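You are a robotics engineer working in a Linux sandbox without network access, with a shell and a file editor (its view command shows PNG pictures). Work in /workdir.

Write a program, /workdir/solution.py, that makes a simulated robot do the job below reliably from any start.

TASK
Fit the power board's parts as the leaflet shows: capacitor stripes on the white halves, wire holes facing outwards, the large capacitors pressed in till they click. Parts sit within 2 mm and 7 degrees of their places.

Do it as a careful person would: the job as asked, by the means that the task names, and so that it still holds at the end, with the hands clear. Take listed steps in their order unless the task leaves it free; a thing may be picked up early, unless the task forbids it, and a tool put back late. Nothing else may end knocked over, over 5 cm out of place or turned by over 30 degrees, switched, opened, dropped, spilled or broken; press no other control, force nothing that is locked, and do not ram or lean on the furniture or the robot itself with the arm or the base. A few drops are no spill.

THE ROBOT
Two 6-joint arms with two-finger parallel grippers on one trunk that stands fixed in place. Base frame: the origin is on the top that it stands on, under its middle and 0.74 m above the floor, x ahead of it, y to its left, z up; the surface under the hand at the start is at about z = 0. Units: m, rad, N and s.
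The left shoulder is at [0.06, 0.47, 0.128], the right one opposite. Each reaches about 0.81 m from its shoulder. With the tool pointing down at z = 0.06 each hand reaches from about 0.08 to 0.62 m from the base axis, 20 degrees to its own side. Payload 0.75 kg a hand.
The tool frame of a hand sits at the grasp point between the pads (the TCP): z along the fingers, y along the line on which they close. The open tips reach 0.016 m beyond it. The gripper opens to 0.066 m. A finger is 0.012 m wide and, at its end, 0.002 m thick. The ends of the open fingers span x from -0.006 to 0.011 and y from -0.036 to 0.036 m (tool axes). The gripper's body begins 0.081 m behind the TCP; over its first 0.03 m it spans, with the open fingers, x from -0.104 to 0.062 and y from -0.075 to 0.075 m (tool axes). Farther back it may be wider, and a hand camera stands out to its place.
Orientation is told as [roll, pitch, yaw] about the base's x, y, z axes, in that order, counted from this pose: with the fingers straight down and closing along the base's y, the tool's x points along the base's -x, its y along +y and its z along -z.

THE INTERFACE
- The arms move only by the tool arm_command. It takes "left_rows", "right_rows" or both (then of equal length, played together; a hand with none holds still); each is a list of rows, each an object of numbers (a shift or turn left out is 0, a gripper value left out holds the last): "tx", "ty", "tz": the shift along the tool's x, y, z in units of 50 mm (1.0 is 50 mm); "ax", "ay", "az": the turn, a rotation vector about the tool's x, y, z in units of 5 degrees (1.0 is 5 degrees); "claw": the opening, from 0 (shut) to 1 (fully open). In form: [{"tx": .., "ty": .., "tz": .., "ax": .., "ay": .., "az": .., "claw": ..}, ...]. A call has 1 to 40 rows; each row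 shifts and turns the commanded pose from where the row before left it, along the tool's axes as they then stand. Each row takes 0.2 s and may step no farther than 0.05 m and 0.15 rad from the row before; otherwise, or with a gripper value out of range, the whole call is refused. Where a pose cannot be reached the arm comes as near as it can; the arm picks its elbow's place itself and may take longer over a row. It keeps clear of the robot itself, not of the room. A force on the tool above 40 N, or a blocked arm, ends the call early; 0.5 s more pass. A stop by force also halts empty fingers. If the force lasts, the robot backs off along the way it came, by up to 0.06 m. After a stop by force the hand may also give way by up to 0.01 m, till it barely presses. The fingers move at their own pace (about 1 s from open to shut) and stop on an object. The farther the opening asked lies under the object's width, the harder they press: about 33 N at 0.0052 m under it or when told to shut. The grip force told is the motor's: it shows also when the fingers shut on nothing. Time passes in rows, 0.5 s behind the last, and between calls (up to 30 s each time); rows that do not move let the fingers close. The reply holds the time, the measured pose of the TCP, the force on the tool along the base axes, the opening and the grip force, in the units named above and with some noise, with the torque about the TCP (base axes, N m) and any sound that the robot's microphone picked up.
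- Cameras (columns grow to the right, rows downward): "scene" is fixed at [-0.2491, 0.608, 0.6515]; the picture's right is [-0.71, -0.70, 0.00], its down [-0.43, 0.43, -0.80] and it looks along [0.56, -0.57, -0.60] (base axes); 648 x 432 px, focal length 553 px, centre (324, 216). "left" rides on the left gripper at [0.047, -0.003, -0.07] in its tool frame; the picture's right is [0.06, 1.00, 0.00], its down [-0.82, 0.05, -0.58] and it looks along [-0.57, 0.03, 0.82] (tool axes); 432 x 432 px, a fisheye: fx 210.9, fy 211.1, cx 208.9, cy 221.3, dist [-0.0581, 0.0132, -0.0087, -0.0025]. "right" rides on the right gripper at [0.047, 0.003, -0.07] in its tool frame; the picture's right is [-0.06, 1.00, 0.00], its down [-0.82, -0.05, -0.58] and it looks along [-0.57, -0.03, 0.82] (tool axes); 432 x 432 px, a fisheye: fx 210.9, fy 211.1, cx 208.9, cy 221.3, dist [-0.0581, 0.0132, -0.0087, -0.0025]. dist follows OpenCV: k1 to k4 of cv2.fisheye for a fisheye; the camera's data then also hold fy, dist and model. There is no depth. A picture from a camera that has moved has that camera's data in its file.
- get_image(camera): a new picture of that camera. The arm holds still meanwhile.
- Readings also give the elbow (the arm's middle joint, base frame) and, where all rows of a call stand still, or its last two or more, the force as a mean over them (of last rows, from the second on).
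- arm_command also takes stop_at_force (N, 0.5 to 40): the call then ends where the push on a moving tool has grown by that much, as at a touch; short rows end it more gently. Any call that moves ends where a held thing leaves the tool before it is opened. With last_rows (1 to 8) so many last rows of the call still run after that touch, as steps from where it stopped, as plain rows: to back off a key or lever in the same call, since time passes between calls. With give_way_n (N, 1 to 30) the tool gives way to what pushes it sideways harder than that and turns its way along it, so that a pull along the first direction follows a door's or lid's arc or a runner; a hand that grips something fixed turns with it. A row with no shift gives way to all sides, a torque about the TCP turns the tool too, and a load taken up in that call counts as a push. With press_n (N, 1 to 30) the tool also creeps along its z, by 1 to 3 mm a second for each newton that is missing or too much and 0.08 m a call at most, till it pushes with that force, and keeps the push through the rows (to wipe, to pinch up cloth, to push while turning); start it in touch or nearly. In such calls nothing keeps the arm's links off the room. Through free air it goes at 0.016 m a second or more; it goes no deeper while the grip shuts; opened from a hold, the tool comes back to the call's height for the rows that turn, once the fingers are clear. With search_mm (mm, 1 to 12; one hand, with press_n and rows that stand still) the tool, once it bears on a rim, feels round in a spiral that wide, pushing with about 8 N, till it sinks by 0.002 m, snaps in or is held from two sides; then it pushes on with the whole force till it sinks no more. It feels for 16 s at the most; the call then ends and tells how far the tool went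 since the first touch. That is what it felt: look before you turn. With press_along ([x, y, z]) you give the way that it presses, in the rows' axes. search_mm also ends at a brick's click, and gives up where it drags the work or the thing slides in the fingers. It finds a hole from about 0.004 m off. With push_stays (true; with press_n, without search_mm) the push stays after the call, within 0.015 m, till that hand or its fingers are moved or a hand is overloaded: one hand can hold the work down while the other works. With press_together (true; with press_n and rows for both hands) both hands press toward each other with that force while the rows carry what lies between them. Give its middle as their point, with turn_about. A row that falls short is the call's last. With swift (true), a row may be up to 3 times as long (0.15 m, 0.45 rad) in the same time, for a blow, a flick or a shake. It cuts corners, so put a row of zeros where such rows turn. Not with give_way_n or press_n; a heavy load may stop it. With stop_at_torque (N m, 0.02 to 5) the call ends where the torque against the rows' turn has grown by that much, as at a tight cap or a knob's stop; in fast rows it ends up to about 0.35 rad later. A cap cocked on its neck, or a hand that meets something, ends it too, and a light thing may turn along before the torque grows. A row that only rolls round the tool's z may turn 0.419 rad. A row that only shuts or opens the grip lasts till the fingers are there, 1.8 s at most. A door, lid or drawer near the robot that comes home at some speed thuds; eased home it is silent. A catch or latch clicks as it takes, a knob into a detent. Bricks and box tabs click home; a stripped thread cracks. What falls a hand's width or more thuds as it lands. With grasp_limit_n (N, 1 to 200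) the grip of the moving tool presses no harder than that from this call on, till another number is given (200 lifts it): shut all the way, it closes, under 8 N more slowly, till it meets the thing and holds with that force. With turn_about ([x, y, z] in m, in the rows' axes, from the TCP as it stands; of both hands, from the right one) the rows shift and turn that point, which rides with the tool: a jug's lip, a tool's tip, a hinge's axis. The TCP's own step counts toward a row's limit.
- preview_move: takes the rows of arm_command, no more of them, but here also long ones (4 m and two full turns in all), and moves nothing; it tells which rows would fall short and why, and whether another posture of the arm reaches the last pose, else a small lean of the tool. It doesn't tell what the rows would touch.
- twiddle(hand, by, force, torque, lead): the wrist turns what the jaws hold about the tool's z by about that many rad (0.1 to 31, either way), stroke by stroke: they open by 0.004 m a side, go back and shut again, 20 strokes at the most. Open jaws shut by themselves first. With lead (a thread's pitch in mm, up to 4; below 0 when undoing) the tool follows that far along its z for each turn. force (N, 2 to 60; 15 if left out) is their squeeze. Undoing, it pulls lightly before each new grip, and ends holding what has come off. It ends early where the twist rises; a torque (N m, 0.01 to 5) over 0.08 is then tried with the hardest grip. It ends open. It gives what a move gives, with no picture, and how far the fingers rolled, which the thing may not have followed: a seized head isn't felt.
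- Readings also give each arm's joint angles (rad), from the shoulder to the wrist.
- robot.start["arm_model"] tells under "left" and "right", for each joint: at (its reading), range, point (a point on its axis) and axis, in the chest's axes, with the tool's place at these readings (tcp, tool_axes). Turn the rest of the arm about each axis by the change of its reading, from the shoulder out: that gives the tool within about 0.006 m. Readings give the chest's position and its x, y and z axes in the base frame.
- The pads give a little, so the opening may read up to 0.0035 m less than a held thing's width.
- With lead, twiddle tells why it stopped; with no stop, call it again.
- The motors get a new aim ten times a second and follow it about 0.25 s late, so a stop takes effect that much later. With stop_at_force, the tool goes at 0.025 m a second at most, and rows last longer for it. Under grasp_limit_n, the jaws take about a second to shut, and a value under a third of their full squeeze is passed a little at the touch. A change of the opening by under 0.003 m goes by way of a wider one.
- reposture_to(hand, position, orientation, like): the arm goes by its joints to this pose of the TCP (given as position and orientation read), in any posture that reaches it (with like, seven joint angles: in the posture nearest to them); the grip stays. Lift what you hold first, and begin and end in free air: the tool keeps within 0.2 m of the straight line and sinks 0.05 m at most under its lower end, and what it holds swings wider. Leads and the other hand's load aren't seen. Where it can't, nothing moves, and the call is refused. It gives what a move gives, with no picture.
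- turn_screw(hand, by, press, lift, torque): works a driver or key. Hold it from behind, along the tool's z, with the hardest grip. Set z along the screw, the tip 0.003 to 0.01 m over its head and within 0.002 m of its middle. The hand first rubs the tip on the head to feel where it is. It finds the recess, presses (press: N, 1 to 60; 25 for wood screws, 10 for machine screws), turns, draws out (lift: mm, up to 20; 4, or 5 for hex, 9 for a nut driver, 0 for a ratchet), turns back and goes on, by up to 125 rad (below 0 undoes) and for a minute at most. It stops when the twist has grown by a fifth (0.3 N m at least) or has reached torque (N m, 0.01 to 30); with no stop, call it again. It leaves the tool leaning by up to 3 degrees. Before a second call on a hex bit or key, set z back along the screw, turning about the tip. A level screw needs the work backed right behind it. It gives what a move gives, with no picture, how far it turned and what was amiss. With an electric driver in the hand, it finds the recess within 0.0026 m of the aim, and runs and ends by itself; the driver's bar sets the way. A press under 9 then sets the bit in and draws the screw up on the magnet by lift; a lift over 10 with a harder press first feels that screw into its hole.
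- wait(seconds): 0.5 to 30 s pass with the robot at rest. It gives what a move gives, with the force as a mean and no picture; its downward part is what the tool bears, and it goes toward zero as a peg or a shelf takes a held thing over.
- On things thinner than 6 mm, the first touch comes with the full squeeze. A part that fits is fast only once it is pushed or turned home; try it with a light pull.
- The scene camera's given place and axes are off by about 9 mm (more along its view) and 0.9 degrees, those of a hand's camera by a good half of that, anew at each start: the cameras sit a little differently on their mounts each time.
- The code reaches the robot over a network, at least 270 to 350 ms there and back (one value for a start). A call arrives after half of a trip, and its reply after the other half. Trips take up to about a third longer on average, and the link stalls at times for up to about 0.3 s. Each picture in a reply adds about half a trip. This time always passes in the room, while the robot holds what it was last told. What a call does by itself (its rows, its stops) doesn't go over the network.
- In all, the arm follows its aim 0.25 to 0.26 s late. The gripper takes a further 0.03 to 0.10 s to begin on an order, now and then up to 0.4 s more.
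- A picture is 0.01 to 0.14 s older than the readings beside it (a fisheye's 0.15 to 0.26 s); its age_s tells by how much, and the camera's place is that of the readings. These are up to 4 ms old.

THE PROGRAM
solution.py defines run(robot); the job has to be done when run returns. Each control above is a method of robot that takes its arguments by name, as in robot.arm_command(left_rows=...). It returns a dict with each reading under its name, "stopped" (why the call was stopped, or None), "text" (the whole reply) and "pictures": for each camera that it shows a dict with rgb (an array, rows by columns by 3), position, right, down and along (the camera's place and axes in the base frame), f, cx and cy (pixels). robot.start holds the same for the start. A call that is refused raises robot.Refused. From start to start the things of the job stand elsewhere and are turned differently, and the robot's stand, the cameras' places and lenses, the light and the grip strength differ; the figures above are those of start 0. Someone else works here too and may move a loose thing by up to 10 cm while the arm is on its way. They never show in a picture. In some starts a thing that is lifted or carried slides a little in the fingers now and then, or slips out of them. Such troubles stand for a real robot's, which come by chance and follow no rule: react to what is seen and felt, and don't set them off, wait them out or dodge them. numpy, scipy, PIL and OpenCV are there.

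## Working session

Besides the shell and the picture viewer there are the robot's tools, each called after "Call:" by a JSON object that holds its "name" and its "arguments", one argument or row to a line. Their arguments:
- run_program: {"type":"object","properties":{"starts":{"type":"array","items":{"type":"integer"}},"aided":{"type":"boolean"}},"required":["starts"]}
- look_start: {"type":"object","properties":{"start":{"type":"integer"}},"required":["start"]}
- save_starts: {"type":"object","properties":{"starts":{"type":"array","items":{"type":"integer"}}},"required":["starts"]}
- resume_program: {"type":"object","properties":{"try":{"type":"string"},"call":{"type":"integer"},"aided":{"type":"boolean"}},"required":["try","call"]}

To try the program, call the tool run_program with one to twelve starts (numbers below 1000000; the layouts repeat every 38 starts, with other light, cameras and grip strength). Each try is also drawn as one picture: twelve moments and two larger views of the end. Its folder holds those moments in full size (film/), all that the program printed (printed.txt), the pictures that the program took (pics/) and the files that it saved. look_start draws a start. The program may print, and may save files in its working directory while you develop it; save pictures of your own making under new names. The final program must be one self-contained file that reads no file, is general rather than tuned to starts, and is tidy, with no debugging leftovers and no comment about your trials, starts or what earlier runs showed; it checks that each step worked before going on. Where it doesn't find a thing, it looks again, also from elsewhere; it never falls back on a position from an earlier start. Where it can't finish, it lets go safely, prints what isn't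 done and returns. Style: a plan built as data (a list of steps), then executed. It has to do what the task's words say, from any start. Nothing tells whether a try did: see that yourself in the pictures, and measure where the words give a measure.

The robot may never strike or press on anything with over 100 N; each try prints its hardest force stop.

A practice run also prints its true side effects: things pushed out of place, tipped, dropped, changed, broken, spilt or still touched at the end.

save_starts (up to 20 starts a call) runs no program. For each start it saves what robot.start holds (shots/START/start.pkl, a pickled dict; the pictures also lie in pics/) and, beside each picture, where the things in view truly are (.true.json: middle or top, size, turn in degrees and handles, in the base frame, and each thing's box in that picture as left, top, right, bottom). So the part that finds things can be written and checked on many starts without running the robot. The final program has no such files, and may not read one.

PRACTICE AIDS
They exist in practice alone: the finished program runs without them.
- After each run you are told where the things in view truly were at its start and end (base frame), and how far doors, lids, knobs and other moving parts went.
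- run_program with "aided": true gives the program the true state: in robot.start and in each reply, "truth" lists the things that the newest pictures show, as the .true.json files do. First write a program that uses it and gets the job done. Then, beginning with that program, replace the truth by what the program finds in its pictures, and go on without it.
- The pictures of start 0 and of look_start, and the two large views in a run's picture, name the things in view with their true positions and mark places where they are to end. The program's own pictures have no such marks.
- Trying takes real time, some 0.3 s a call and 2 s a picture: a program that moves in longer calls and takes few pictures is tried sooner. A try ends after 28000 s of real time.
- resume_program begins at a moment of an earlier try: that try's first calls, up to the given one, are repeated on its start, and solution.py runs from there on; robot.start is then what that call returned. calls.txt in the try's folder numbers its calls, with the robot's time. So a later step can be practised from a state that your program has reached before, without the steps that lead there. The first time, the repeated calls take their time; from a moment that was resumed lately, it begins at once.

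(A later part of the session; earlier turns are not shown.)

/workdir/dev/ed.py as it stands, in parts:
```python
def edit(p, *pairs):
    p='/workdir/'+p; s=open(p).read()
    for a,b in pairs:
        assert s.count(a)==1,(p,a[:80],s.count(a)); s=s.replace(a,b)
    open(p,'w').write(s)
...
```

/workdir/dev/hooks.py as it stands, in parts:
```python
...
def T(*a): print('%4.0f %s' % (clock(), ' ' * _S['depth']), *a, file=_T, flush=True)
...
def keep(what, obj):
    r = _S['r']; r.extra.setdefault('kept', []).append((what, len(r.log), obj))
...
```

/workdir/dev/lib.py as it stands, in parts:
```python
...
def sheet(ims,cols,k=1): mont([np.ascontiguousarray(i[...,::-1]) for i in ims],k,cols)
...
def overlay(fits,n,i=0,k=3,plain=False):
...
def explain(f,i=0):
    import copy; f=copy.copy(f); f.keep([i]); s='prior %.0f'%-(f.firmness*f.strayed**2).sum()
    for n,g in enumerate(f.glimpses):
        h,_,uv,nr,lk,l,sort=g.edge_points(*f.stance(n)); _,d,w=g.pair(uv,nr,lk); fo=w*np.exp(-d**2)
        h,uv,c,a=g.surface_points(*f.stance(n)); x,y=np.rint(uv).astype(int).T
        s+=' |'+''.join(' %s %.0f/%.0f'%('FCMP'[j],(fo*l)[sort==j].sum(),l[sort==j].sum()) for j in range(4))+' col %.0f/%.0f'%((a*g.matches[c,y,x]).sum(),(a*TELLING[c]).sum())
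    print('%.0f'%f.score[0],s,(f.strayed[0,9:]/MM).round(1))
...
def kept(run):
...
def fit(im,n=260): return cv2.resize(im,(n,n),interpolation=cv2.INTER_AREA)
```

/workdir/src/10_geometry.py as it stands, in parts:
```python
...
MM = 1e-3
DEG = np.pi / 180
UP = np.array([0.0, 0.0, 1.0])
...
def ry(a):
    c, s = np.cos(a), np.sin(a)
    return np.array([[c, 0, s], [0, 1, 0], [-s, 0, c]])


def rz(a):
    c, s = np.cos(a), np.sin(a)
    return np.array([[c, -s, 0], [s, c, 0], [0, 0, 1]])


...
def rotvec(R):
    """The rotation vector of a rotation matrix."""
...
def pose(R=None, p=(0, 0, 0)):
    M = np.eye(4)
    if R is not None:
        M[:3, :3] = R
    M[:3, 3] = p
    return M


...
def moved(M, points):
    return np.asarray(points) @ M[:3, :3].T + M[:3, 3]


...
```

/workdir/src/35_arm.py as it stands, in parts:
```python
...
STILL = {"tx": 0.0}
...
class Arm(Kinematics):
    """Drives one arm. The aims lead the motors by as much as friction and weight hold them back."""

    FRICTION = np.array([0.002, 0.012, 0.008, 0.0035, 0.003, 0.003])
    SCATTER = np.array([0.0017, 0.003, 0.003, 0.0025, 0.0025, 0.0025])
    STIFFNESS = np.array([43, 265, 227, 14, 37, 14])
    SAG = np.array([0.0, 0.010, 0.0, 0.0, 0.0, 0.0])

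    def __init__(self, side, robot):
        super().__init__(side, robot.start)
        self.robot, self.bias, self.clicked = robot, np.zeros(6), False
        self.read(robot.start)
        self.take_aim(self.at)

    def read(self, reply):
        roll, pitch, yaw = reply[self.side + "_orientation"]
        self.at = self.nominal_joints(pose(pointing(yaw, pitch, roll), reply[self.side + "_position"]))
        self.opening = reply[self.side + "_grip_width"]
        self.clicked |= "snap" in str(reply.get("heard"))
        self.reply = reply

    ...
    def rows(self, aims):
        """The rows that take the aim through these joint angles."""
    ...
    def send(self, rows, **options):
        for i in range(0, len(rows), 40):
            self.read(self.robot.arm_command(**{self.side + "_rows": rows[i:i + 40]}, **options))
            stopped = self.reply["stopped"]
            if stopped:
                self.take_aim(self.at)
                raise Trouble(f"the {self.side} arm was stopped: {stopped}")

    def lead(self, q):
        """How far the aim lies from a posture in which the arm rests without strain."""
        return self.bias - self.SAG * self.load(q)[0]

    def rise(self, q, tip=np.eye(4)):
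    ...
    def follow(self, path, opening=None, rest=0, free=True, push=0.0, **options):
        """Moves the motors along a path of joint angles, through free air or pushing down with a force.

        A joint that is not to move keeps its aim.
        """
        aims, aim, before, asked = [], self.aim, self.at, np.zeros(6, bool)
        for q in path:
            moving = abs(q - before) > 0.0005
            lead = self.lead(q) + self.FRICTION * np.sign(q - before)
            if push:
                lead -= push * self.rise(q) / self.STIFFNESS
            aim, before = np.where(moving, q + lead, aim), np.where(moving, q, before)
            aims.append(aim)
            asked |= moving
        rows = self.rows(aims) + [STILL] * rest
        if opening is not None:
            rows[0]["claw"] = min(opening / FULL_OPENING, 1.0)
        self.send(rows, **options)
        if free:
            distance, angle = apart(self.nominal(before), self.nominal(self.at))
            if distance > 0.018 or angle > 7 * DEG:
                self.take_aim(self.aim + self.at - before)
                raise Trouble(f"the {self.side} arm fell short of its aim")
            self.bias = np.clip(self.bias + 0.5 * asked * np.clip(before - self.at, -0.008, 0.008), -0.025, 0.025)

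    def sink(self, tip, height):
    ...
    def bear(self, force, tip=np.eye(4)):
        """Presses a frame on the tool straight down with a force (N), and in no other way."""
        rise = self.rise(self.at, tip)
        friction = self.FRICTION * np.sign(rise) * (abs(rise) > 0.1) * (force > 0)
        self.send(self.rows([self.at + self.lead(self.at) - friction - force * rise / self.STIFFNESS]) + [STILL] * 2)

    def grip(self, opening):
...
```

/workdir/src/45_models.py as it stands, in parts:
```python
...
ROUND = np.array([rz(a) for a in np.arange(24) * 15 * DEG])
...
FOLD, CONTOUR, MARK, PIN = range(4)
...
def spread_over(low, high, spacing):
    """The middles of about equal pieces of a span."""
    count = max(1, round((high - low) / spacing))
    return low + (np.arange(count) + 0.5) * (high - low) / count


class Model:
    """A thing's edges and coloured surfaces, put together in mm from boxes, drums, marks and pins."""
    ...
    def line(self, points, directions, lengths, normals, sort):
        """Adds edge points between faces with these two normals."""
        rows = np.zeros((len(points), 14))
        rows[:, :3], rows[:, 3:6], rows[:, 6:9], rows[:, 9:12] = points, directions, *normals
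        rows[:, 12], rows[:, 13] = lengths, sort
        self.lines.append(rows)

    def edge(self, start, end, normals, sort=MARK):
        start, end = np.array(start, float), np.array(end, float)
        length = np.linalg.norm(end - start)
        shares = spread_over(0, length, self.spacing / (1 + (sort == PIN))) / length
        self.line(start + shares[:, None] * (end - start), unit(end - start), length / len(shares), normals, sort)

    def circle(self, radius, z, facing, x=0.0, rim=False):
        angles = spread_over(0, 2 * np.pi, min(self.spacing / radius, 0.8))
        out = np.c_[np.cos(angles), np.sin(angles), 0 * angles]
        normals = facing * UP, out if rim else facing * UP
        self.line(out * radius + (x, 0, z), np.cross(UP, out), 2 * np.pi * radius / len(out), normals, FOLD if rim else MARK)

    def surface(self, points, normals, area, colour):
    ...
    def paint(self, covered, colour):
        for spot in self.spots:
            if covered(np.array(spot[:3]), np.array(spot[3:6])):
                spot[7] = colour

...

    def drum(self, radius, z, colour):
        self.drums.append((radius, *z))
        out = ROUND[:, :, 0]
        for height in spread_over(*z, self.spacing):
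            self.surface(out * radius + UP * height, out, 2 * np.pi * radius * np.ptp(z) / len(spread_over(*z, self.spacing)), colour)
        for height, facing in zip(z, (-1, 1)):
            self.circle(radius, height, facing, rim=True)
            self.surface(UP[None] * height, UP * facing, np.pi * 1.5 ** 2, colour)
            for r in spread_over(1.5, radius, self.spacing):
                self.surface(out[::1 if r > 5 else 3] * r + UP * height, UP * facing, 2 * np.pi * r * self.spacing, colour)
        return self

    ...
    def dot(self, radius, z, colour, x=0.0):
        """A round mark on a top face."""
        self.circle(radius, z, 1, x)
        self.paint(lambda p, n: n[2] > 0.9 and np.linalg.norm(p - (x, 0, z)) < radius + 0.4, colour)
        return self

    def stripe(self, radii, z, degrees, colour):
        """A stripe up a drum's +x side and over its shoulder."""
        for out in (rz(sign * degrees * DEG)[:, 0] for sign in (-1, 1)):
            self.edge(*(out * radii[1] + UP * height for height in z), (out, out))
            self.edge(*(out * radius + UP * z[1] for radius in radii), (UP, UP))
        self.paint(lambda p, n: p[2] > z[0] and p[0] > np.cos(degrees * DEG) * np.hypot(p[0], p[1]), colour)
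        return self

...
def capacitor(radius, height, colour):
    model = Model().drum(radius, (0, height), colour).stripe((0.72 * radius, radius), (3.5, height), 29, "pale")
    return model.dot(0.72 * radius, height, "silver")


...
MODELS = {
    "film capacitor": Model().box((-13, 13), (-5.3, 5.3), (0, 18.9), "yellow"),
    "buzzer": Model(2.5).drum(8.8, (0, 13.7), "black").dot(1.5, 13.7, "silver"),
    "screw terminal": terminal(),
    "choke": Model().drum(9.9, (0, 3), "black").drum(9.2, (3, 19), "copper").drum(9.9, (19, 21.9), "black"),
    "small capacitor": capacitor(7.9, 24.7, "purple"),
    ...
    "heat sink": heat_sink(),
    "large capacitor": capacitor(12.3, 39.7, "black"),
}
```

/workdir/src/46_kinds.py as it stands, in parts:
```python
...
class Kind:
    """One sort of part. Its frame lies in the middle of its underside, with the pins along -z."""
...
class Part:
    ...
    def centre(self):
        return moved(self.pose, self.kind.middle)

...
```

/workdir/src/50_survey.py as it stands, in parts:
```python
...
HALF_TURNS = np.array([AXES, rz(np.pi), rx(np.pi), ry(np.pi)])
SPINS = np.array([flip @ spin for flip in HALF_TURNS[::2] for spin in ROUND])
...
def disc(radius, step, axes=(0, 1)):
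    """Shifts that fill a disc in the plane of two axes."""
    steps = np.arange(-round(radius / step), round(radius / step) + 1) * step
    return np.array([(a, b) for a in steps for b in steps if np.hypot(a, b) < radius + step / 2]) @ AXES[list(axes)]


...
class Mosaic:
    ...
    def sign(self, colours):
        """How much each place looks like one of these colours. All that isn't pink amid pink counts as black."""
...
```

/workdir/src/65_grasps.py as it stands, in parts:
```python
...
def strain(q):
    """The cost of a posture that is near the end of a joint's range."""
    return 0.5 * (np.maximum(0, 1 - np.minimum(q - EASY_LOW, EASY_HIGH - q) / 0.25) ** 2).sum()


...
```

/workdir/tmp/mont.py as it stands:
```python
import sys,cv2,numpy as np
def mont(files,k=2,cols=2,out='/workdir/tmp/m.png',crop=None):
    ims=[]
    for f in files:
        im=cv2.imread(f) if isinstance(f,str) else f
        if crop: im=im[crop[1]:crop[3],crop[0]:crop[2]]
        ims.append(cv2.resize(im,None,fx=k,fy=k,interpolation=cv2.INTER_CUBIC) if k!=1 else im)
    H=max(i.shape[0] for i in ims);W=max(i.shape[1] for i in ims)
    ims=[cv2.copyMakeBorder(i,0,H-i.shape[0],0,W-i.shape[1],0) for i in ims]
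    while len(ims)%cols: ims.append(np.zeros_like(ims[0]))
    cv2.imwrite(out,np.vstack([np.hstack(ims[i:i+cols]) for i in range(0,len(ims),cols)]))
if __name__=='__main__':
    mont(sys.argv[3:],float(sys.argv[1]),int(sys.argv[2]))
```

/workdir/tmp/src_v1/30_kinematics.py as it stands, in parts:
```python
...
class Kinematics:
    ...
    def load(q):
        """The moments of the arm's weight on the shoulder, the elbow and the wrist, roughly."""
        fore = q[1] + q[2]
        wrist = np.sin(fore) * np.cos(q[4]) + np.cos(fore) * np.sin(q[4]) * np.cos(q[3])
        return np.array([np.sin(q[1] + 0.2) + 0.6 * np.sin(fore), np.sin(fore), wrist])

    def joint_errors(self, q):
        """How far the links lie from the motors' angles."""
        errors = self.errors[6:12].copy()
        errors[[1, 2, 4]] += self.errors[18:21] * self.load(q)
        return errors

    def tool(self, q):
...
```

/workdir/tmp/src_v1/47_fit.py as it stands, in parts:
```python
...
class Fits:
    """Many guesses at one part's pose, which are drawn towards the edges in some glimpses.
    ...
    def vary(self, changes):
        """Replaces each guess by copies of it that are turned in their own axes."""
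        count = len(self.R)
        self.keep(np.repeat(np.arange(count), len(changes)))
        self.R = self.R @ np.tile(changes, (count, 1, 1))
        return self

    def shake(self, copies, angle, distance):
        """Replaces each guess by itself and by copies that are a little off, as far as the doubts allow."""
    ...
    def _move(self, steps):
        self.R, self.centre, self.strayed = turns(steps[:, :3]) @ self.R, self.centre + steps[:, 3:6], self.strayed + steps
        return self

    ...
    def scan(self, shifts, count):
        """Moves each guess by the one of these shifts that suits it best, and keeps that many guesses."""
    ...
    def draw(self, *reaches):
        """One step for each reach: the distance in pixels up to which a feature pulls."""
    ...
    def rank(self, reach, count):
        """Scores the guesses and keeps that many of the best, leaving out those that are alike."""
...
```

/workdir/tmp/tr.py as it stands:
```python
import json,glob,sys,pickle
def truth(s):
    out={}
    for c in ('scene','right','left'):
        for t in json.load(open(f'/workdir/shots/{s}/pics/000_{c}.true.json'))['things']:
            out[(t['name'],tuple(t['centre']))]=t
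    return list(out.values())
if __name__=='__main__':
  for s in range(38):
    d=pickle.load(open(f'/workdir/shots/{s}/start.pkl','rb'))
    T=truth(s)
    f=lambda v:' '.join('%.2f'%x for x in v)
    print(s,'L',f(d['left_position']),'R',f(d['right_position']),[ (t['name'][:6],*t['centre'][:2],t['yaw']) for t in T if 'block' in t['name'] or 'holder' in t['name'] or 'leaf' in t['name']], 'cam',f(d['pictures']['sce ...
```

View /workdir/tmp/m.png

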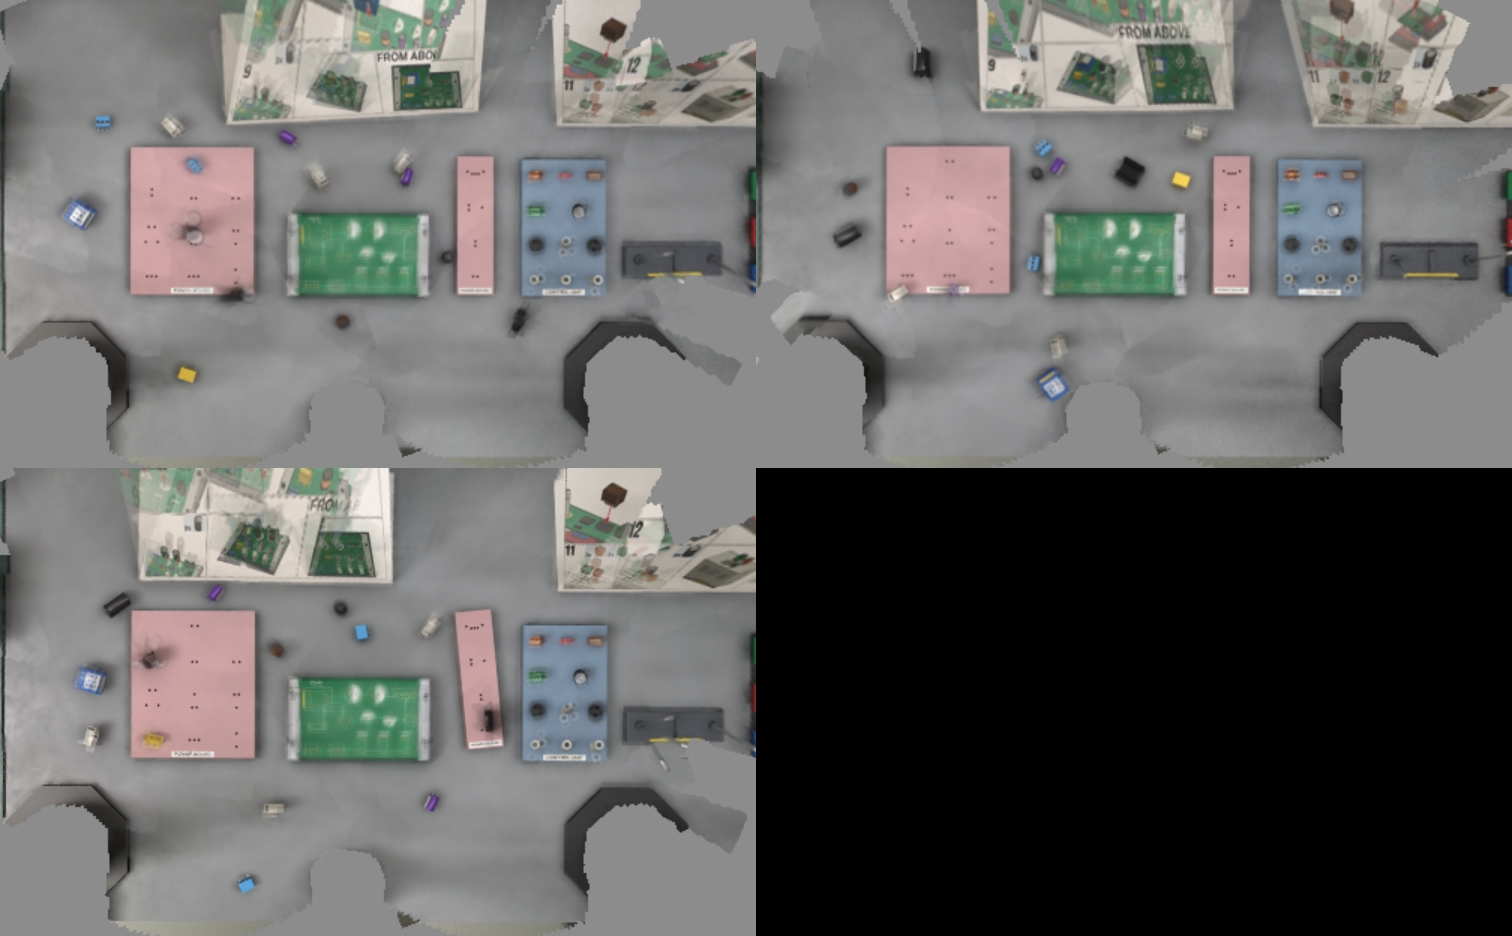

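```bash
cd /workdir/dev; cat ed.py; cat > p1.py <<'E'
from ed import *
edit('src/35_arm.py',
('''    FRICTION = np.array([0.002, 0.012, 0.008, 0.0035, 0.003, 0.003])
''','''    FRICTION = np.array([0.0022, 0.0025, 0.002, 0.0035, 0.0035, 0.003])
    LOADED_FRICTION = np.array([0.0, 0.00975, 0.0055, 0.0, 0.0, 0.0])
    SAG = np.array([0.0, 0.0165, 0.0075, 0.0, 0.001, 0.0])
'''),
('''    SAG = np.array([0.0, 0.010, 0.0, 0.0, 0.0, 0.0])
''',''),
('''    def lead(self, q):
        """How far the aim lies from a posture in which the arm rests without strain."""
        return self.bias - self.SAG * self.load(q)[0]
''','''    def lead(self, q, directions):
        """How far the aim lies from a posture at which the joints arrive in these directions."""
        load = self.load(q)
        return self.bias - self.SAG * load + directions * (self.FRICTION + self.LOADED_FRICTION * abs(load))
'''),
('''            lead = self.lead(q) + self.FRICTION * np.sign(q - before)
''','''            lead = self.lead(q, np.sign(q - before))
'''),
('''            self.bias = np.clip(self.bias + 0.5 * asked * np.clip(before - self.at, -0.008, 0.008), -0.025, 0.025)
''','''            if rest:
                self.bias = np.clip(self.bias + 0.2 * asked * np.clip(before - self.at, -0.008, 0.008), -0.015, 0.015)
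'''),
('''        friction = self.FRICTION * np.sign(rise) * (abs(rise) > 0.1) * (force > 0)
        self.send(self.rows([self.at + self.lead(self.at) - friction - force * rise / self.STIFFNESS]) + [STILL] * 2)
''','''        lead = self.lead(self.at, -np.sign(rise) * (abs(rise) > 0.1) * (force > 0))
        self.send(self.rows([self.at + lead - force * rise / self.STIFFNESS]) + [STILL] * 2)
'''))
edit('src/30_kinematics.py',
('''        """The moments of the arm's weight on the shoulder, the elbow and the wrist, roughly."""''','''        """The moments of the arm's weight on its joints, roughly."""'''),
('''np.array([np.sin(q[1] + 0.2) + 0.6 * np.sin(fore), np.sin(fore), wrist])''','''np.array([0, np.sin(q[1] + 0.2) + 0.6 * np.sin(fore), np.sin(fore), 0, wrist, 0])'''),
('''        errors = self.errors[6:12].copy()
        errors[[1, 2, 4]] += self.errors[18:21] * self.load(q)
        return errors
''','''        return self.errors[6:12] + np.repeat(self.errors[18:21], 2) * self.load(q)
'''))
E
python p1.py; cat k1.py; grep -h held ../runs/022*/trace.txt | cut -c1-150
```

```text
def edit(p, *pairs):
    p='/workdir/'+p; s=open(p).read()
    for a,b in pairs:
        assert s.count(a)==1,(p,a[:80],s.count(a)); s=s.replace(a,b)
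    open(p,'w').write(s)
def between(p, a, b, new):
    p='/workdir/'+p; s=open(p).read(); assert s.count(a)==1,(a,s.count(a)); i=s.index(a); j=s.index(b,i) if b else len(s)
    open(p,'w').write(s[:i]+new+s[j:])
from lib import *
run,what=sys.argv[1:3]; times=[float(t) for t in sys.argv[3:]]
L,K,V,items=kept(run); ims=[]
for t in times:
    w,c,kind,make=min((it for it in items if it[0]==what),key=lambda it:abs(it[1]-t)); f=make(); print(w,c,kind,f.share[:2],f.score[:3],f.centre[0]/MM); explain(f)
    row=[fit(overlay(f,n),300) for n in range(len(f.glimpses))]; ims+=row
sheet(ims,len(row) if len(row)>1 else 4)
 242  STOPPED left stopped in row 1 (left hand): the held thing left the tool; the commanded pose is now the measured one
 248  TROUBLE the left arm was stopped: stopped in row 1 (left hand): the held thing left the tool; the commanded pose is now the measured one ['pull_
 333  held 0.67 1400 rival 1334 [-43.  -1. 175.] [ 0.   0.3 -0.2] sway [-0.4  0.5  0.1]
 426  held 0.65 2414 rival 2223 [  1. -12.   5.] [ 2.   0.  -7.6] sway [-0.   2.   1.3]
 559  held 0.69 2475 rival 2231 [0. 5. 2.] [-0.9  0.2  3.3] sway [-0.1 -0.5  1.2]
 699  held 0.73 2578 rival 2428 [0. 1. 0.] [-0.9 -0.3  1. ] sway [-0.4 -1.3  0. ]
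 800  held 0.73 2692 rival 2488 [-1.  2. -1.] [0.7 0.2 3.3] sway [-0.6 -0.8 -0. ]
 855  held 0.70 2537 rival 2405 [ 1. -1. -1.] [ 1.9 -0.5 -2.1] sway [1.4 1.1 1.5]
 913  held 0.71 2523 rival 2344 [ 0. -0.  1.] [ 0.7  0.3 -0.3] sway [-0.6 -0.8 -0.4]
1019  held 0.73 2839 rival 2685 [0. 4. 0.] [-1.  -0.1  0.5] sway [-0.6 -0.9 -0.6]
 282  held 0.69 1267 rival 932 [-0. -1.  0.] [ 0.2 -0.1  1.6] sway [-0.3  0.4  1. ]
 263  held 0.84 1898 rival 1898 [  -7.    3. -179.] [ 1.8  0.2 -2.5] sway [ 0.  -0.8  0.5]
 326  STOPPED right stopped in row 3 (right hand): the held thing left the tool; the commanded pose is now the measured one
 327  TROUBLE the right arm was stopped: stopped in row 3 (right hand): the held thing left the tool; the commanded pose is now the measured one ['let
 382  STOPPED right stopped in row 13 (right hand): the held thing left the tool; the commanded pose is now the measured one
 387  TROUBLE the right arm was stopped: stopped in row 13 (right hand): the held thing left the tool; the commanded pose is now the measured one ['pu
 512  STOPPED right stopped in row 17 (right hand): the held thing left the tool; the commanded pose is now the measured one
 512  TROUBLE the right arm was stopped: stopped in row 17 (right hand): the held thing left the tool; the commanded pose is now the measured one ['tr
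 611  held 0.71 2264 rival 2142 [-3.  8.  3.] [ 1.2 -0.3 -5.9] sway [ 0.  -1.6 -0.6]
 698  held 0.71 2403 rival 2268 [1. 2. 1.] [-0.2  0.1 -1. ] sway [ 0.  -0.8  0.2]
 829  held 0.73 2072 rival 1935 [  -4. -178.    2.] [-0.1  0.3  0.2] sway [-0.4 -0.   0.2]
 894  held 0.72 2373 rival 2294 [  -7. -178.   -1.] [-0.7 -0.1  1.2] sway [-0.3 -1.7 -0.8]
 952  held 0.74 2520 rival 2416 [-0.  1.  1.] [-0.7  0.1  0.1] sway [-0.2 -1.6 -0.7]
```

```bash
cd /workdir/dev; cat > m2.py <<'E'
from lib import *
import time
def new_held(kind, glimpses, guess):
    swings = np.array([ry(angle * DEG) @ guess[:3, :3] for angle in (0, -12, 12, -25, 25, -45, 45, 90)])
    fits = Fits(kind, glimpses, swings, moved(guess, kind.middle) * [1, 0, 1], [0.1, 0.2, 0.1, 0.005, 0.0007, 0.005])
    fits.vary(HALF_TURNS[::2] if kind.round else HALF_TURNS).shake(2, 0, 0)
    fits.strayed[:, 6:9] = np.random.default_rng(0).normal(size=(len(fits.R), 3)) * 0.002
    fits.scan(disc(0.008, 0.002, (0, 2)), 24).draw(6, 4, 3, 2).rank(1.8, 2)
    fits.vary(SPINS[::2] if kind.round else HALF_TURNS).draw(3, 2).rank(1.5, 2).vary(HALF_TURNS)
    for steps,n in ((np.arange(-6, 7, 1.5),2),):
        fits.keep(np.repeat(np.arange(len(fits.R)), len(steps)))
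        z = np.tile(steps, len(fits.R) // len(steps)) * MM
        st = np.zeros_like(fits.strayed); st[:, 5] = z; st[:, 6:9] = z[:, None] * glimpses[-1].sway[2]
        fits._move(st).draw(2.5, 1.5).rank(1.2, n)
    if kind.round: fits.vary(ROUND).draw(2,1.5).rank(1.2,3)
    return fits.shake(4, 0.06, 0.001).draw(2, 1.5, 1.2, 1, 0.8).rank(1, 4)
rng=np.random.default_rng(1)
for run in sys.argv[1:]:
    L,K,V,items=kept(run)
    for w,c,kind,make in items:
        if w!='held': continue
        f=make(); k=f.kind; G=f.glimpses; out={}
        guesses=[]
        for i in range(4):
            R=ry(rng.normal()*0.15)@f.R[0]@(ROUND[rng.integers(24)] if k.round else HALF_TURNS[rng.integers(2)])@HALF_TURNS[2*(i==3)]
            guesses.append(pose(R,f.centre[0]+rng.normal(size=3)*[0.002,0,0.004]-R@k.middle))
        for name,fn in (('old',fit_held),('new',new_held)):
            t=time.process_time(); out[name]=[fn(k,G,g) for g in guesses]; out[name+'t']=(time.process_time()-t)/4
        best=max(out['old']+out['new'],key=lambda x:x.score[0]+(x.firmness*x.strayed**2)[0].sum())
        d=lambda x:'%4.0f/%.1f/%.0f'%(x.score[0],np.linalg.norm(x.centre[0]-best.centre[0])/MM,np.linalg.norm(rotvec(x.R[0].T@best.R[0]))/DEG)
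        print('%4.0f'%c,kind[:8],'run',d(f),'old %.1fs'%out['oldt'],*map(d,out['old']),'new %.1fs'%out['newt'],*map(d,out['new']),flush=True)
E
python m2.py 022_start0 022_start2 > ../tmp/a.txt & python m2.py 022_start4; wait; cat ../tmp/a.txt
```

```text
 249 film cap run 1898/0.0/0 old 0.6s 1899/0.0/0 1900/0.1/0 1901/0.1/180 1900/0.0/0 new 0.5s 1902/0.0/0 1901/0.0/180 1902/0.0/180 1901/0.0/0
 598 large ca run 2264/0.8/1 old 0.8s 2285/0.2/2 2266/1.7/2 2277/1.5/1 2260/1.6/1 new 0.8s 2279/0.0/1 2265/1.7/2 2274/0.8/1 2293/0.0/0
 684 large ca run 2403/1.7/2 old 0.8s 2354/0.1/1 2462/0.5/1 2407/1.6/1 2392/1.8/2 new 0.9s 2440/0.5/2 2457/0.5/2 2461/0.2/0 2489/0.0/0
 815 large ca run 2072/0.1/12 old 0.8s 2017/1.0/2 2063/0.3/1 2118/0.0/0 2108/0.0/0 new 0.8s 2086/5.7/2 2082/5.6/1 2122/0.0/0 2110/0.0/0
 880 large ca run 2373/0.0/0 old 0.9s 2374/0.0/0 2371/0.0/0 2374/0.0/0 2364/0.1/0 new 0.9s 2361/0.0/0 2377/0.0/0 2379/0.0/0 2371/0.0/0
 938 large ca run 2520/0.6/0 old 1.1s 2428/0.3/7 2460/0.3/179 2578/0.0/0 2480/1.3/1 new 1.0s 2466/2.1/2 2474/2.2/2 2559/0.1/1 2514/0.7/0
 319 screw te run 1400/0.1/0 old 0.5s 1400/0.0/0 1401/0.0/0 1398/0.0/0 1401/0.0/0 new 0.6s 1400/0.0/0 1401/0.0/0 1398/0.0/0 1398/0.0/0
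 412 large ca run 2414/3.2/3 old 0.9s 2582/0.0/0 2331/0.5/2 2556/0.7/1 2576/0.1/0 new 0.9s 2584/0.1/0 2562/0.4/1 2581/0.0/0 2577/0.1/0
 545 large ca run 2475/0.1/0 old 1.2s 2400/0.3/0 2482/0.1/0 2481/0.1/0 2486/0.0/0 new 1.1s 2493/0.0/0 2484/0.0/0 2476/0.1/0 2490/0.0/0
 686 large ca run 2578/0.3/0 old 0.8s 2531/0.6/1 2585/0.1/0 2567/0.4/0 2589/0.0/0 new 1.0s 2563/0.4/0 2583/0.2/0 2569/0.3/0 2584/0.2/0
 786 large ca run 2692/0.0/0 old 1.0s 2686/0.1/0 2696/0.0/0 2689/0.0/0 2685/0.0/0 new 1.1s 2689/0.1/0 2695/0.0/0 2688/0.1/0 2687/0.1/0
 841 large ca run 2537/0.7/1 old 1.2s 2548/0.7/1 2496/0.9/0 2503/1.0/0 2549/0.7/1 new 1.1s 2543/0.7/1 2533/1.2/1 2498/1.2/0 2559/0.0/0
 899 large ca run 2523/0.1/0 old 0.9s 2515/0.1/0 2506/0.3/0 2515/0.1/0 2504/0.3/0 new 1.0s 2515/0.0/0 2521/0.1/0 2510/0.0/0 2521/0.1/0
1006 large ca run 2839/0.0/0 old 1.2s 2841/0.0/0 2578/0.4/156 2831/0.1/1 2839/0.0/0 new 1.5s 2839/0.0/0 2673/1.7/3 2833/0.1/0 2839/0.1/0
 269 power re run 1267/0.1/0 old 0.6s 1267/0.1/0 1266/0.1/0 1266/0.1/0 1267/0.1/0 new 0.6s 1267/0.1/0 1265/0.1/0 1267/0.0/0 1267/0.1/0
```

```bash
cd /workdir/dev; cat > m3.py <<'E'
from lib import *
src=open('m2.py').read(); exec(src[src.index('def new_held'):src.index('rng=')])
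L,K,V,items=kept('022_start4'); ims=[]; rng=np.random.default_rng(1)
for t in (598,684,938):
    f=min((it for it in items if it[0]=='held'),key=lambda it:abs(it[1]-t))[3](); k=f.kind; G=f.glimpses
    out=[new_held(k,G,pose(f.R[0],f.centre[0]+rng.normal(size=3)*[0.002,0,0.004]-f.R[0]@k.middle)) for i in range(5)]
    out.sort(key=lambda x:-x.score[0])
    for x in (out[0],out[-1]): explain(x); print((x.centre[0]/MM).round(1),(x.strayed[0,6:9]/MM).round(1))
    ims+=[fit(overlay(out[0],0,plain=True),380),fit(overlay(out[0],0),380),fit(overlay(out[-1],0),380),fit(overlay(out[0],1),380)]
sheet(ims,4)
E
python m3.py
```

```text
2302 prior -7 | F 1/74 C 135/321 M 167/242 P 0/0 col 4860/4904 | F 42/72 C 96/183 M 3/9 P 9/18 col 2797/2894 | F 22/66 C 124/184 M 0/0 P 14/20 col 1873/1905 | F 34/69 C 139/203 M 0/0 P 16/22 col 3211/3350 | F 47/68 C 126/190 M 41/62 P 14/20 col 2284/2338 [ 0.1  0.2  0.  -0.  -0.2 -0.1  0.1  0.2  0.1 -0. ]
[ 5.4 -0.3  3.8] [-0.1 -1.3 -0.7]
2274 prior -8 | F 3/75 C 147/333 M 151/244 P 0/0 col 4874/4921 | F 39/72 C 99/182 M 4/9 P 7/18 col 2769/2869 | F 17/66 C 126/188 M 0/0 P 14/20 col 1854/1883 | F 31/69 C 141/203 M 0/0 P 15/22 col 3189/3331 | F 48/72 C 121/189 M 44/62 P 14/20 col 2269/2332 [ 0.1  0.2  0.  -0.  -0.2 -0.1  0.1  0.2  0.1 -0. ]
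[ 5.6 -0.3  3.5] [ 0.1 -1.4 -0.4]
2491 prior -9 | F 8/96 C 116/324 M 199/233 P 0/0 col 5022/5053 | F 43/69 C 102/196 M 6/10 P 11/19 col 3021/3141 | F 35/70 C 128/172 M 0/0 P 14/20 col 2142/2175 | F 44/71 C 152/208 M 0/0 P 19/22 col 3377/3530 | F 50/71 C 130/202 M 29/55 P 12/21 col 2441/2513 [ 0.   0.3  0.1  0.  -0.2 -0.  -0.1 -0.1  0.2  0.1]
[ 4.5 -0.2  4.6] [-0.4 -1.9 -0.9]
2402 prior -5 | F 74/87 C 169/330 M 94/242 P 0/0 col 5042/5169 | F 50/69 C 116/189 M 3/5 P 12/19 col 2942/3058 | F 19/69 C 116/180 M 0/0 P 15/20 col 2090/2122 | F 5/70 C 143/213 M 0/0 P 17/22 col 3340/3498 | F 47/75 C 126/196 M 47/63 P 16/21 col 2474/2539 [ 0.2  0.  -0.  -0.  -0.1 -0.1  0.1  0.1  0.1  0.1]
[ 5.2 -0.2  2.8] [ 0.  -0.8  0.2]
2576 prior -15 | F 14/104 C 118/316 M 200/224 P 0/0 col 5186/5294 | F 49/73 C 113/186 M 3/10 P 18/18 col 2884/2983 | F 39/74 C 131/185 M 0/0 P 14/18 col 2730/2776 | F 53/78 C 135/202 M 0/0 P 15/18 col 2996/3154 | F 43/77 C 134/188 M 26/45 P 8/19 col 2737/2800 [-0.1  0.4  0.1  0.2 -0.   0.1 -0.1 -0.2  0.1 -0.1]
[3.6 0.  4.8] [-0.3 -2.  -0.9]
2522 prior -10 | F 7/105 C 101/318 M 172/226 P 0/0 col 5240/5349 | F 50/73 C 116/186 M 3/10 P 18/18 col 2854/2952 | F 40/74 C 134/185 M 0/0 P 14/18 col 2698/2744 | F 55/78 C 136/202 M 0/0 P 15/18 col 2997/3166 | F 44/76 C 133/188 M 27/45 P 8/19 col 2720/2782 [-0.1  0.3  0.   0.2  0.   0.1 -0.1 -0.2  0.  -0.1]
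[3.7 0.  4.3] [-0.2 -1.6 -0.8]
```

View /workdir/tmp/m.png

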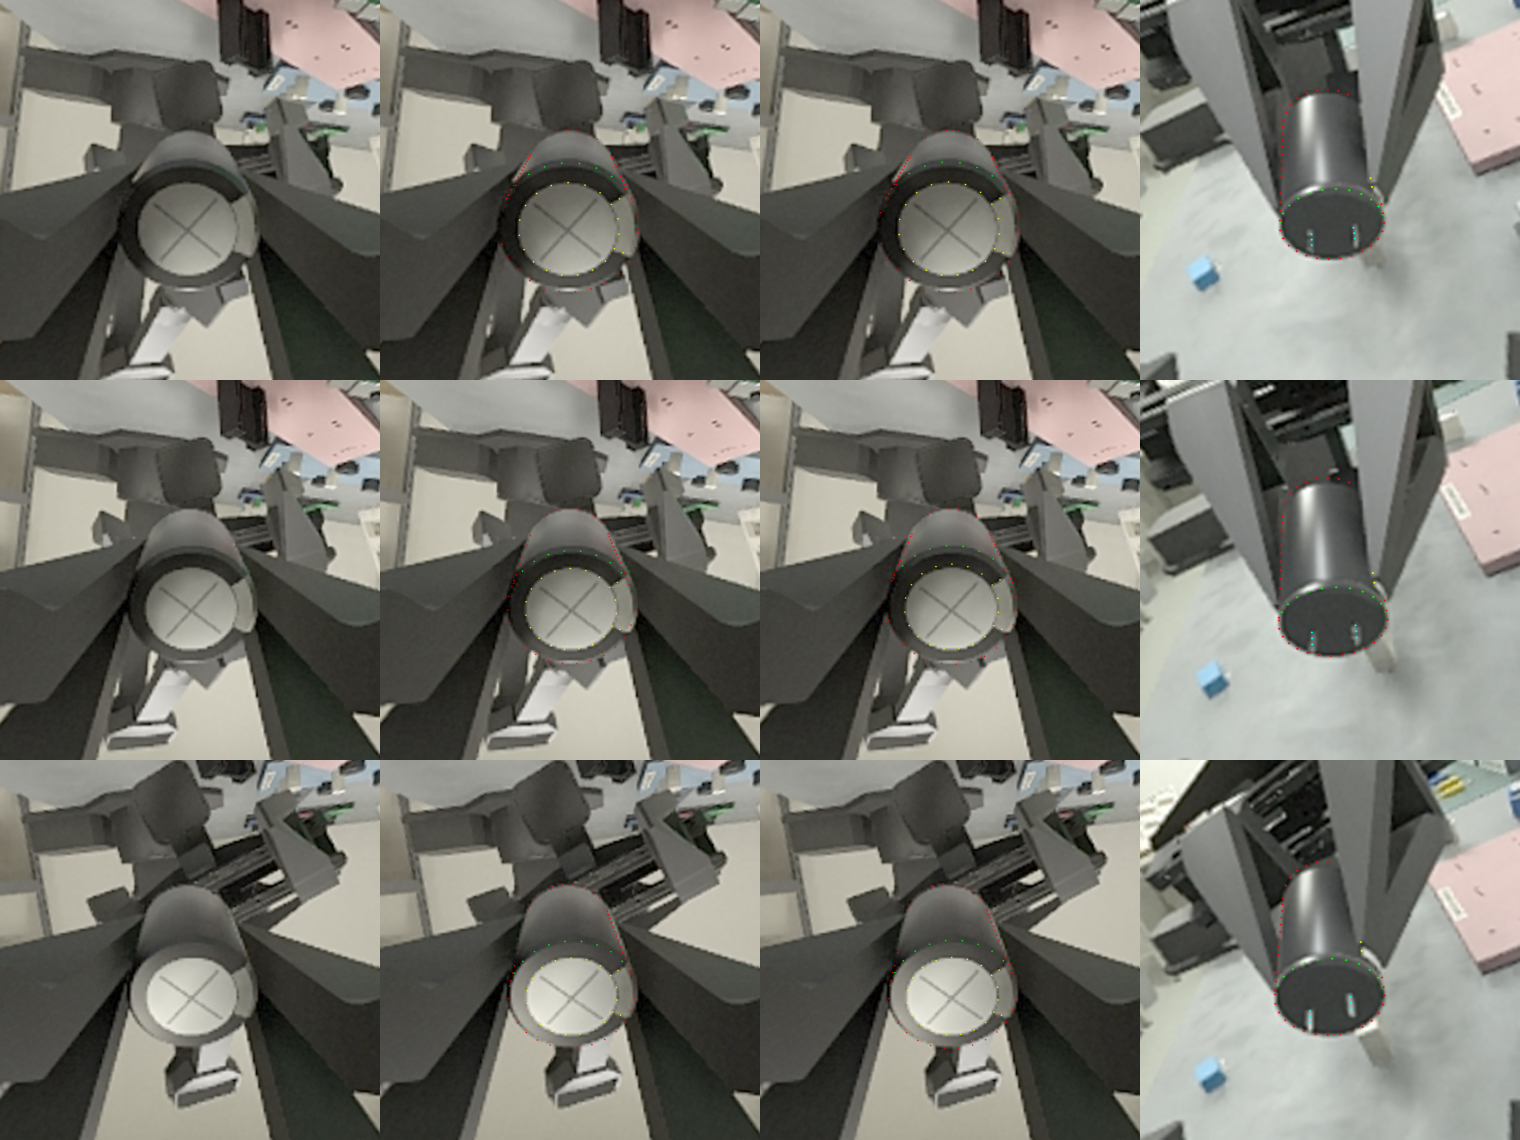

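```bash
cd /workdir/dev; cat > p2.py <<'E'
from ed import *
edit('src/45_models.py',
('''    def circle(self, radius, z, facing, x=0.0, rim=False):
        angles = spread_over(0, 2 * np.pi, min(self.spacing / radius, 0.8))
        out = np.c_[np.cos(angles), np.sin(angles), 0 * angles]
        normals = facing * UP, out if rim else facing * UP
        self.line(out * radius + (x, 0, z), np.cross(UP, out), 2 * np.pi * radius / len(out), normals, FOLD if rim else MARK)
''','''    def circle(self, radius, z, rises, x=0.0):
        """Adds a round edge between two faces whose normals rise by these angles (degrees)."""
        angles = spread_over(0, 2 * np.pi, min(self.spacing / radius, 0.8))
        out = np.c_[np.cos(angles), np.sin(angles), 0 * angles]
        normals = [out * np.cos(rise * DEG) + UP * np.sin(rise * DEG) for rise in rises]
        self.line(out * radius + (x, 0, z), np.cross(UP, out), 2 * np.pi * radius / len(out), normals,
                  MARK if rises[0] == rises[1] else FOLD)
'''),
('def drum(self, radius, z, colour):','def drum(self, radius, z, colour, bevel=0.0):'),
('''            self.circle(radius, height, facing, rim=True)
''','''            self.circle(radius - bevel, height, (90 * facing, 45 * facing * bool(bevel)))
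            if bevel:
                self.circle(radius, height - bevel * facing, (45 * facing, 0))
'''),
('self.circle(radius, z, 1, x)','self.circle(radius, z, (90, 90), x)'))
E
python p2.py; cat > m4.py <<'E'
from lib import *
src=open('m2.py').read(); exec(src[src.index('def new_held'):src.index('rng=')])
sets=[]
for run in ('022_start0','022_start4'):
    L,K,V,items=kept(run)
    for w,c,kind,make in items:
        if w=='held' and kind=='large capacitor' and int(c) not in (815,545,686,899):
            f=make(); sets.append(new_held(f.kind,f.glimpses,f.pose()).keep([0]))
            for g in f.glimpses: g.view=None
    del L,V
import copy
def total(p,show=False):
    r,H,b,rs,hs,deg=p
    m=Model().drum(r,(0,H),'black',b).stripe((rs,r-b),(3.5,H),deg,'pale').dot(rs,H+hs,'silver'); m.paint(lambda p,n:n[2]>0.9 and np.hypot(*p[:2])<rs+0.4,'silver')
    m.lines=[]; m2=Model().drum(r,(0,H),'black',b).dot(rs,H+hs,'silver')
    for out in (rz(sg*deg*DEG)[:,0] for sg in (-1,1)):
        m2.edge(out*r+UP*3.5,out*r+UP*(H-b),(out,out)); m2.edge(out*rs+UP*H,out*(r-b)+UP*H,(UP,UP))
    m.lines=m2.lines
    MODELS['large capacitor']=m; k=Kind('large capacitor'); tot=[]
    for f in sets:
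        g=copy.copy(f); g.kind=k; g.keep([0]); g.shake(3,0.02,0.0005).draw(2.5,1.5,1.2,1,0.8).rank(1,1); tot.append(g.score[0])
        if show: explain(g); print((g.centre[0]/MM).round(1),(g.strayed[0,6:9]/MM).round(1))
    return np.mean(tot)
p=np.array([12.3,39.7,0.0,8.86,0,29]); print(total(p))
p[2]=0.8; best=total(p); print(best)
for scale in (1,0.5):
    for i,st in enumerate([0.2,0.4,0.3,0.2,0.4,2]):
        for sg in (1,-1):
            while True:
                q=p.copy(); q[i]+=sg*st*scale; s=total(q)
                if s>best+0.5: best,p=s,q
                else: break
        print(p,round(best),flush=True)
total(p,True)
E
python m4.py | cut -c1-230
```

```text
2554.2158540113414
2683.011884041375
[12.5  39.7   0.8   8.86  0.   29.  ] 2702
[12.5  39.7   0.8   8.86  0.   29.  ] 2702
[12.5  39.7   0.8   8.86  0.   29.  ] 2702
[12.5  39.7   0.8   8.66  0.   29.  ] 2749
[12.5  39.7   0.8   8.66  0.   29.  ] 2749
[12.5  39.7   0.8   8.66  0.   29.  ] 2749
[12.4  39.7   0.8   8.66  0.   29.  ] 2773
[12.4  39.7   0.8   8.66  0.   29.  ] 2773
[12.4  39.7   0.95  8.66  0.   29.  ] 2777
[12.4  39.7   0.95  8.46  0.   29.  ] 2803
[12.4  39.7   0.95  8.46  0.   29.  ] 2803
[12.4  39.7   0.95  8.46  0.   29.  ] 2803
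2780 prior -8 | F 142/307 C 180/333 M 167/223 P 0/0 col 7060/7110 | F 49/153 C 121/189 M 19/33 P 18/21 col 2302/2378 | F 58/169 C 134/208 M 0/0 P 11/21 col 3465/3624 | F 48/142 C 117/185 M 0/0 P 17/21 col 2102/2155 | F 34/126 C 10
[6.4 0.1 4.6] [-0.5  1.1  0.3]
2749 prior -5 | F 127/287 C 199/331 M 179/216 P 0/0 col 7262/7297 | F 32/115 C 89/204 M 15/37 P 8/24 col 1505/1564 | F 66/164 C 104/190 M 24/41 P 19/26 col 4212/4293 | F 41/119 C 144/206 M 0/0 P 8/25 col 1920/1937 | F 8/100 C 91/1
[6.1 0.2 4.4] [0.4 1.3 0.8]
2724 prior -13 | F 121/288 C 151/293 M 154/209 P 0/0 col 7188/7235 | F 88/209 C 90/160 M 1/12 P 8/17 col 2689/2756 | F 51/250 C 89/133 M 0/0 P 7/16 col 3000/3110 | F 51/171 C 135/175 M 0/0 P 12/20 col 2739/2775 | F 56/148 C 100/18
[ 5.2 -0.1  5.1] [-0.3  0.9  0.4]
2914 prior -9 | F 78/277 C 160/295 M 170/201 P 0/0 col 6751/6784 | F 59/164 C 148/207 M 27/44 P 19/22 col 2605/2694 | F 71/195 C 138/204 M 0/0 P 18/20 col 3603/3743 | F 46/143 C 117/202 M 0/0 P 19/23 col 2582/2642 | F 53/146 C 102
[6.1 0.1 8.2] [-0.3  1.1  0.6]
2842 prior -10 | F 74/217 C 175/339 M 206/246 P 1/4 col 6070/6470 | F 9/78 C 117/223 M 0/0 P 6/7 col 2880/3038 | F 106/176 C 197/260 M 97/126 P 0/0 col 4071/4229 | F 39/103 C 108/177 M 0/0 P 12/22 col 2633/2791 | F 54/118 C 123/15
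[20.4 -0.4  6.8] [0.8 0.1 0.6]
3119 prior -6 | F 158/315 C 118/320 M 206/229 P 0/0 col 7287/7403 | F 58/164 C 110/196 M 49/56 P 20/22 col 3435/3577 | F 59/167 C 100/179 M 0/0 P 12/22 col 2692/2742 | F 79/191 C 150/217 M 0/0 P 16/22 col 3929/4097 | F 70/181 C 13
[4.9 0.2 1.9] [-0.2  1.4  0.3]
2579 prior -3 | F 191/361 C 114/221 M 193/235 P 0/0 col 4986/5061 | F 72/165 C 101/165 M 3/9 P 10/18 col 2834/2943 | F 63/154 C 123/181 M 0/0 P 10/20 col 2024/2047 | F 67/141 C 142/202 M 0/0 P 13/22 col 3338/3492 | F 59/162 C 119/
[ 5.7 -0.4  2.4] [ 0.   1.  -0.2]
2786 prior -2 | F 194/365 C 141/242 M 204/229 P 0/0 col 5236/5288 | F 66/169 C 104/172 M 6/10 P 12/19 col 3035/3170 | F 63/156 C 134/178 M 0/0 P 16/21 col 2255/2283 | F 64/157 C 137/202 M 0/0 P 18/23 col 3479/3647 | F 52/169 C 136
[ 5.1 -0.3  2.4] [-0.1  1.1 -0.1]
2720 prior -5 | F 233/371 C 120/228 M 184/225 P 0/0 col 4960/5437 | F 91/178 C 126/175 M 51/61 P 18/20 col 2775/2830 | F 82/179 C 115/179 M 0/0 P 20/20 col 3144/3334 | F 43/171 C 113/156 M 0/0 P 14/19 col 2514/2559 | F 66/168 C 10
[ 4.8 -0.1  2.5] [-0.1  1.2 -0.4]
2819 prior -2 | F 205/375 C 128/228 M 198/221 P 0/0 col 5425/5532 | F 57/186 C 110/169 M 4/13 P 17/18 col 2926/3028 | F 46/183 C 117/164 M 0/0 P 13/18 col 2729/2784 | F 99/196 C 126/176 M 0/0 P 18/19 col 3166/3350 | F 83/193 C 126
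[ 4.1 -0.1  2.6] [-0.1  1.1 -0.3]
```

```bash
cd /workdir/dev; cat > p3.py <<'E'
from ed import *
edit('src/45_models.py',
('''    def stripe(self, radii, z, degrees, colour):
        """A stripe up a drum's +x side and over its shoulder."""
        for out in (rz(sign * degrees * DEG)[:, 0] for sign in (-1, 1)):
            self.edge(*(out * radii[1] + UP * height for height in z), (out, out))
            self.edge(*(out * radius + UP * z[1] for radius in radii), (UP, UP))
''','''    def stripe(self, radii, z, bevel, degrees, colour):
        """A stripe up a drum's +x side and over its shoulder."""
        for out in (rz(sign * degrees * DEG)[:, 0] for sign in (-1, 1)):
            self.edge(*(out * radii[1] + UP * height for height in (z[0], z[1] - bevel)), (out, out))
            self.edge(*(out * radius + UP * z[1] for radius in (radii[0], radii[1] - bevel)), (UP, UP))
'''),
('''    model = Model().drum(radius, (0, height), colour).stripe((0.72 * radius, radius), (3.5, height), 29, "pale")
    return model.dot(0.72 * radius, height, "silver")
''','''    bevel, lid = 0.076 * radius, 0.682 * radius
    model = Model().drum(radius, (0, height), colour, bevel).stripe((lid, radius), (3.5, height), bevel, 29, "pale")
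    return model.dot(lid, height, "silver")
'''),
('capacitor(12.3, 39.7','capacitor(12.4, 39.7'))
E
python p3.py; python m2.py 022_start0 > ../tmp/a.txt & python m2.py 022_start4; wait; cat ../tmp/a.txt
```

```text
 249 film cap run 1898/0.0/0 old 0.5s 1899/0.0/0 1900/0.1/0 1901/0.1/180 1900/0.0/0 new 0.5s 1902/0.0/0 1901/0.0/180 1902/0.0/180 1901/0.0/0
 598 large ca run 2264/1.6/1 old 0.9s 2085/1.3/6 2575/0.0/0 2588/0.0/0 2585/0.1/0 new 0.9s 2267/0.5/17 2584/0.0/0 2584/0.0/0 2583/0.0/0
 684 large ca run 2403/0.6/1 old 1.0s 2342/0.8/2 2788/0.1/0 2787/0.0/0 2789/0.0/0 new 1.3s 2363/2.3/7 2788/0.0/0 2780/0.0/0 2789/0.0/0
 815 large ca run 2072/0.9/180 old 1.0s 2026/2.0/177 2307/0.2/1 2337/0.0/0 2343/0.1/0 new 0.9s 2034/6.9/178 2193/0.7/8 2370/0.0/0 2359/0.0/0
 880 large ca run 2373/1.8/2 old 0.8s 2729/0.0/0 2721/0.0/0 2394/0.6/9 2693/0.1/0 new 0.8s 2726/0.0/0 2725/0.0/0 2726/0.0/0 2490/0.5/1
 938 large ca run 2520/1.8/1 old 0.8s 2384/0.1/11 2561/0.3/177 2817/0.0/0 2820/0.0/0 new 1.4s 2806/0.1/0 2809/0.1/0 2816/0.0/0 2815/0.0/0
 319 screw te run 1400/0.1/0 old 0.5s 1400/0.0/0 1401/0.0/0 1398/0.0/0 1401/0.0/0 new 0.5s 1400/0.0/0 1401/0.0/0 1398/0.0/0 1398/0.0/0
 412 large ca run 2414/2.3/2 old 1.0s 2538/0.8/2 2496/1.2/3 2782/0.0/0 2779/0.0/0 new 0.9s 2780/0.0/0 2573/0.5/1 2780/0.0/0 2789/0.0/0
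 545 large ca run 2475/1.1/1 old 1.0s 2765/0.0/0 2757/0.0/0 2552/0.6/2 2755/0.0/0 new 1.0s 2769/0.0/0 2757/0.1/0 2758/0.1/0 2769/0.0/0
 686 large ca run 2578/1.5/1 old 0.9s 2349/1.8/5 2756/0.0/0 2718/0.1/0 2723/0.1/0 new 1.0s 2466/0.7/2 2757/0.0/0 2734/0.0/0 2734/0.0/0
 786 large ca run 2692/1.7/1 old 0.9s 2913/0.0/0 2912/0.0/0 2911/0.1/0 2912/0.0/0 new 0.9s 2911/0.0/0 2912/0.0/0 2909/0.0/0 2908/0.0/0
 841 large ca run 2537/0.6/2 old 0.8s 2821/0.1/0 2813/0.0/0 2817/0.1/0 2823/0.0/0 new 1.2s 2821/0.1/0 2825/0.0/0 2818/0.1/0 2830/0.0/0
 899 large ca run 2523/1.8/2 old 0.9s 2826/0.0/0 2820/0.0/0 2488/0.4/175 2824/0.0/0 new 0.9s 2822/0.0/0 2834/0.0/0 2819/0.0/0 2824/0.0/0
1006 large ca run 2839/2.1/2 old 1.0s 3112/0.0/0 2954/0.5/1 3097/0.2/0 2981/0.4/1 new 1.0s 3103/0.1/0 2783/1.5/2 3110/0.1/0 3121/0.0/0
```

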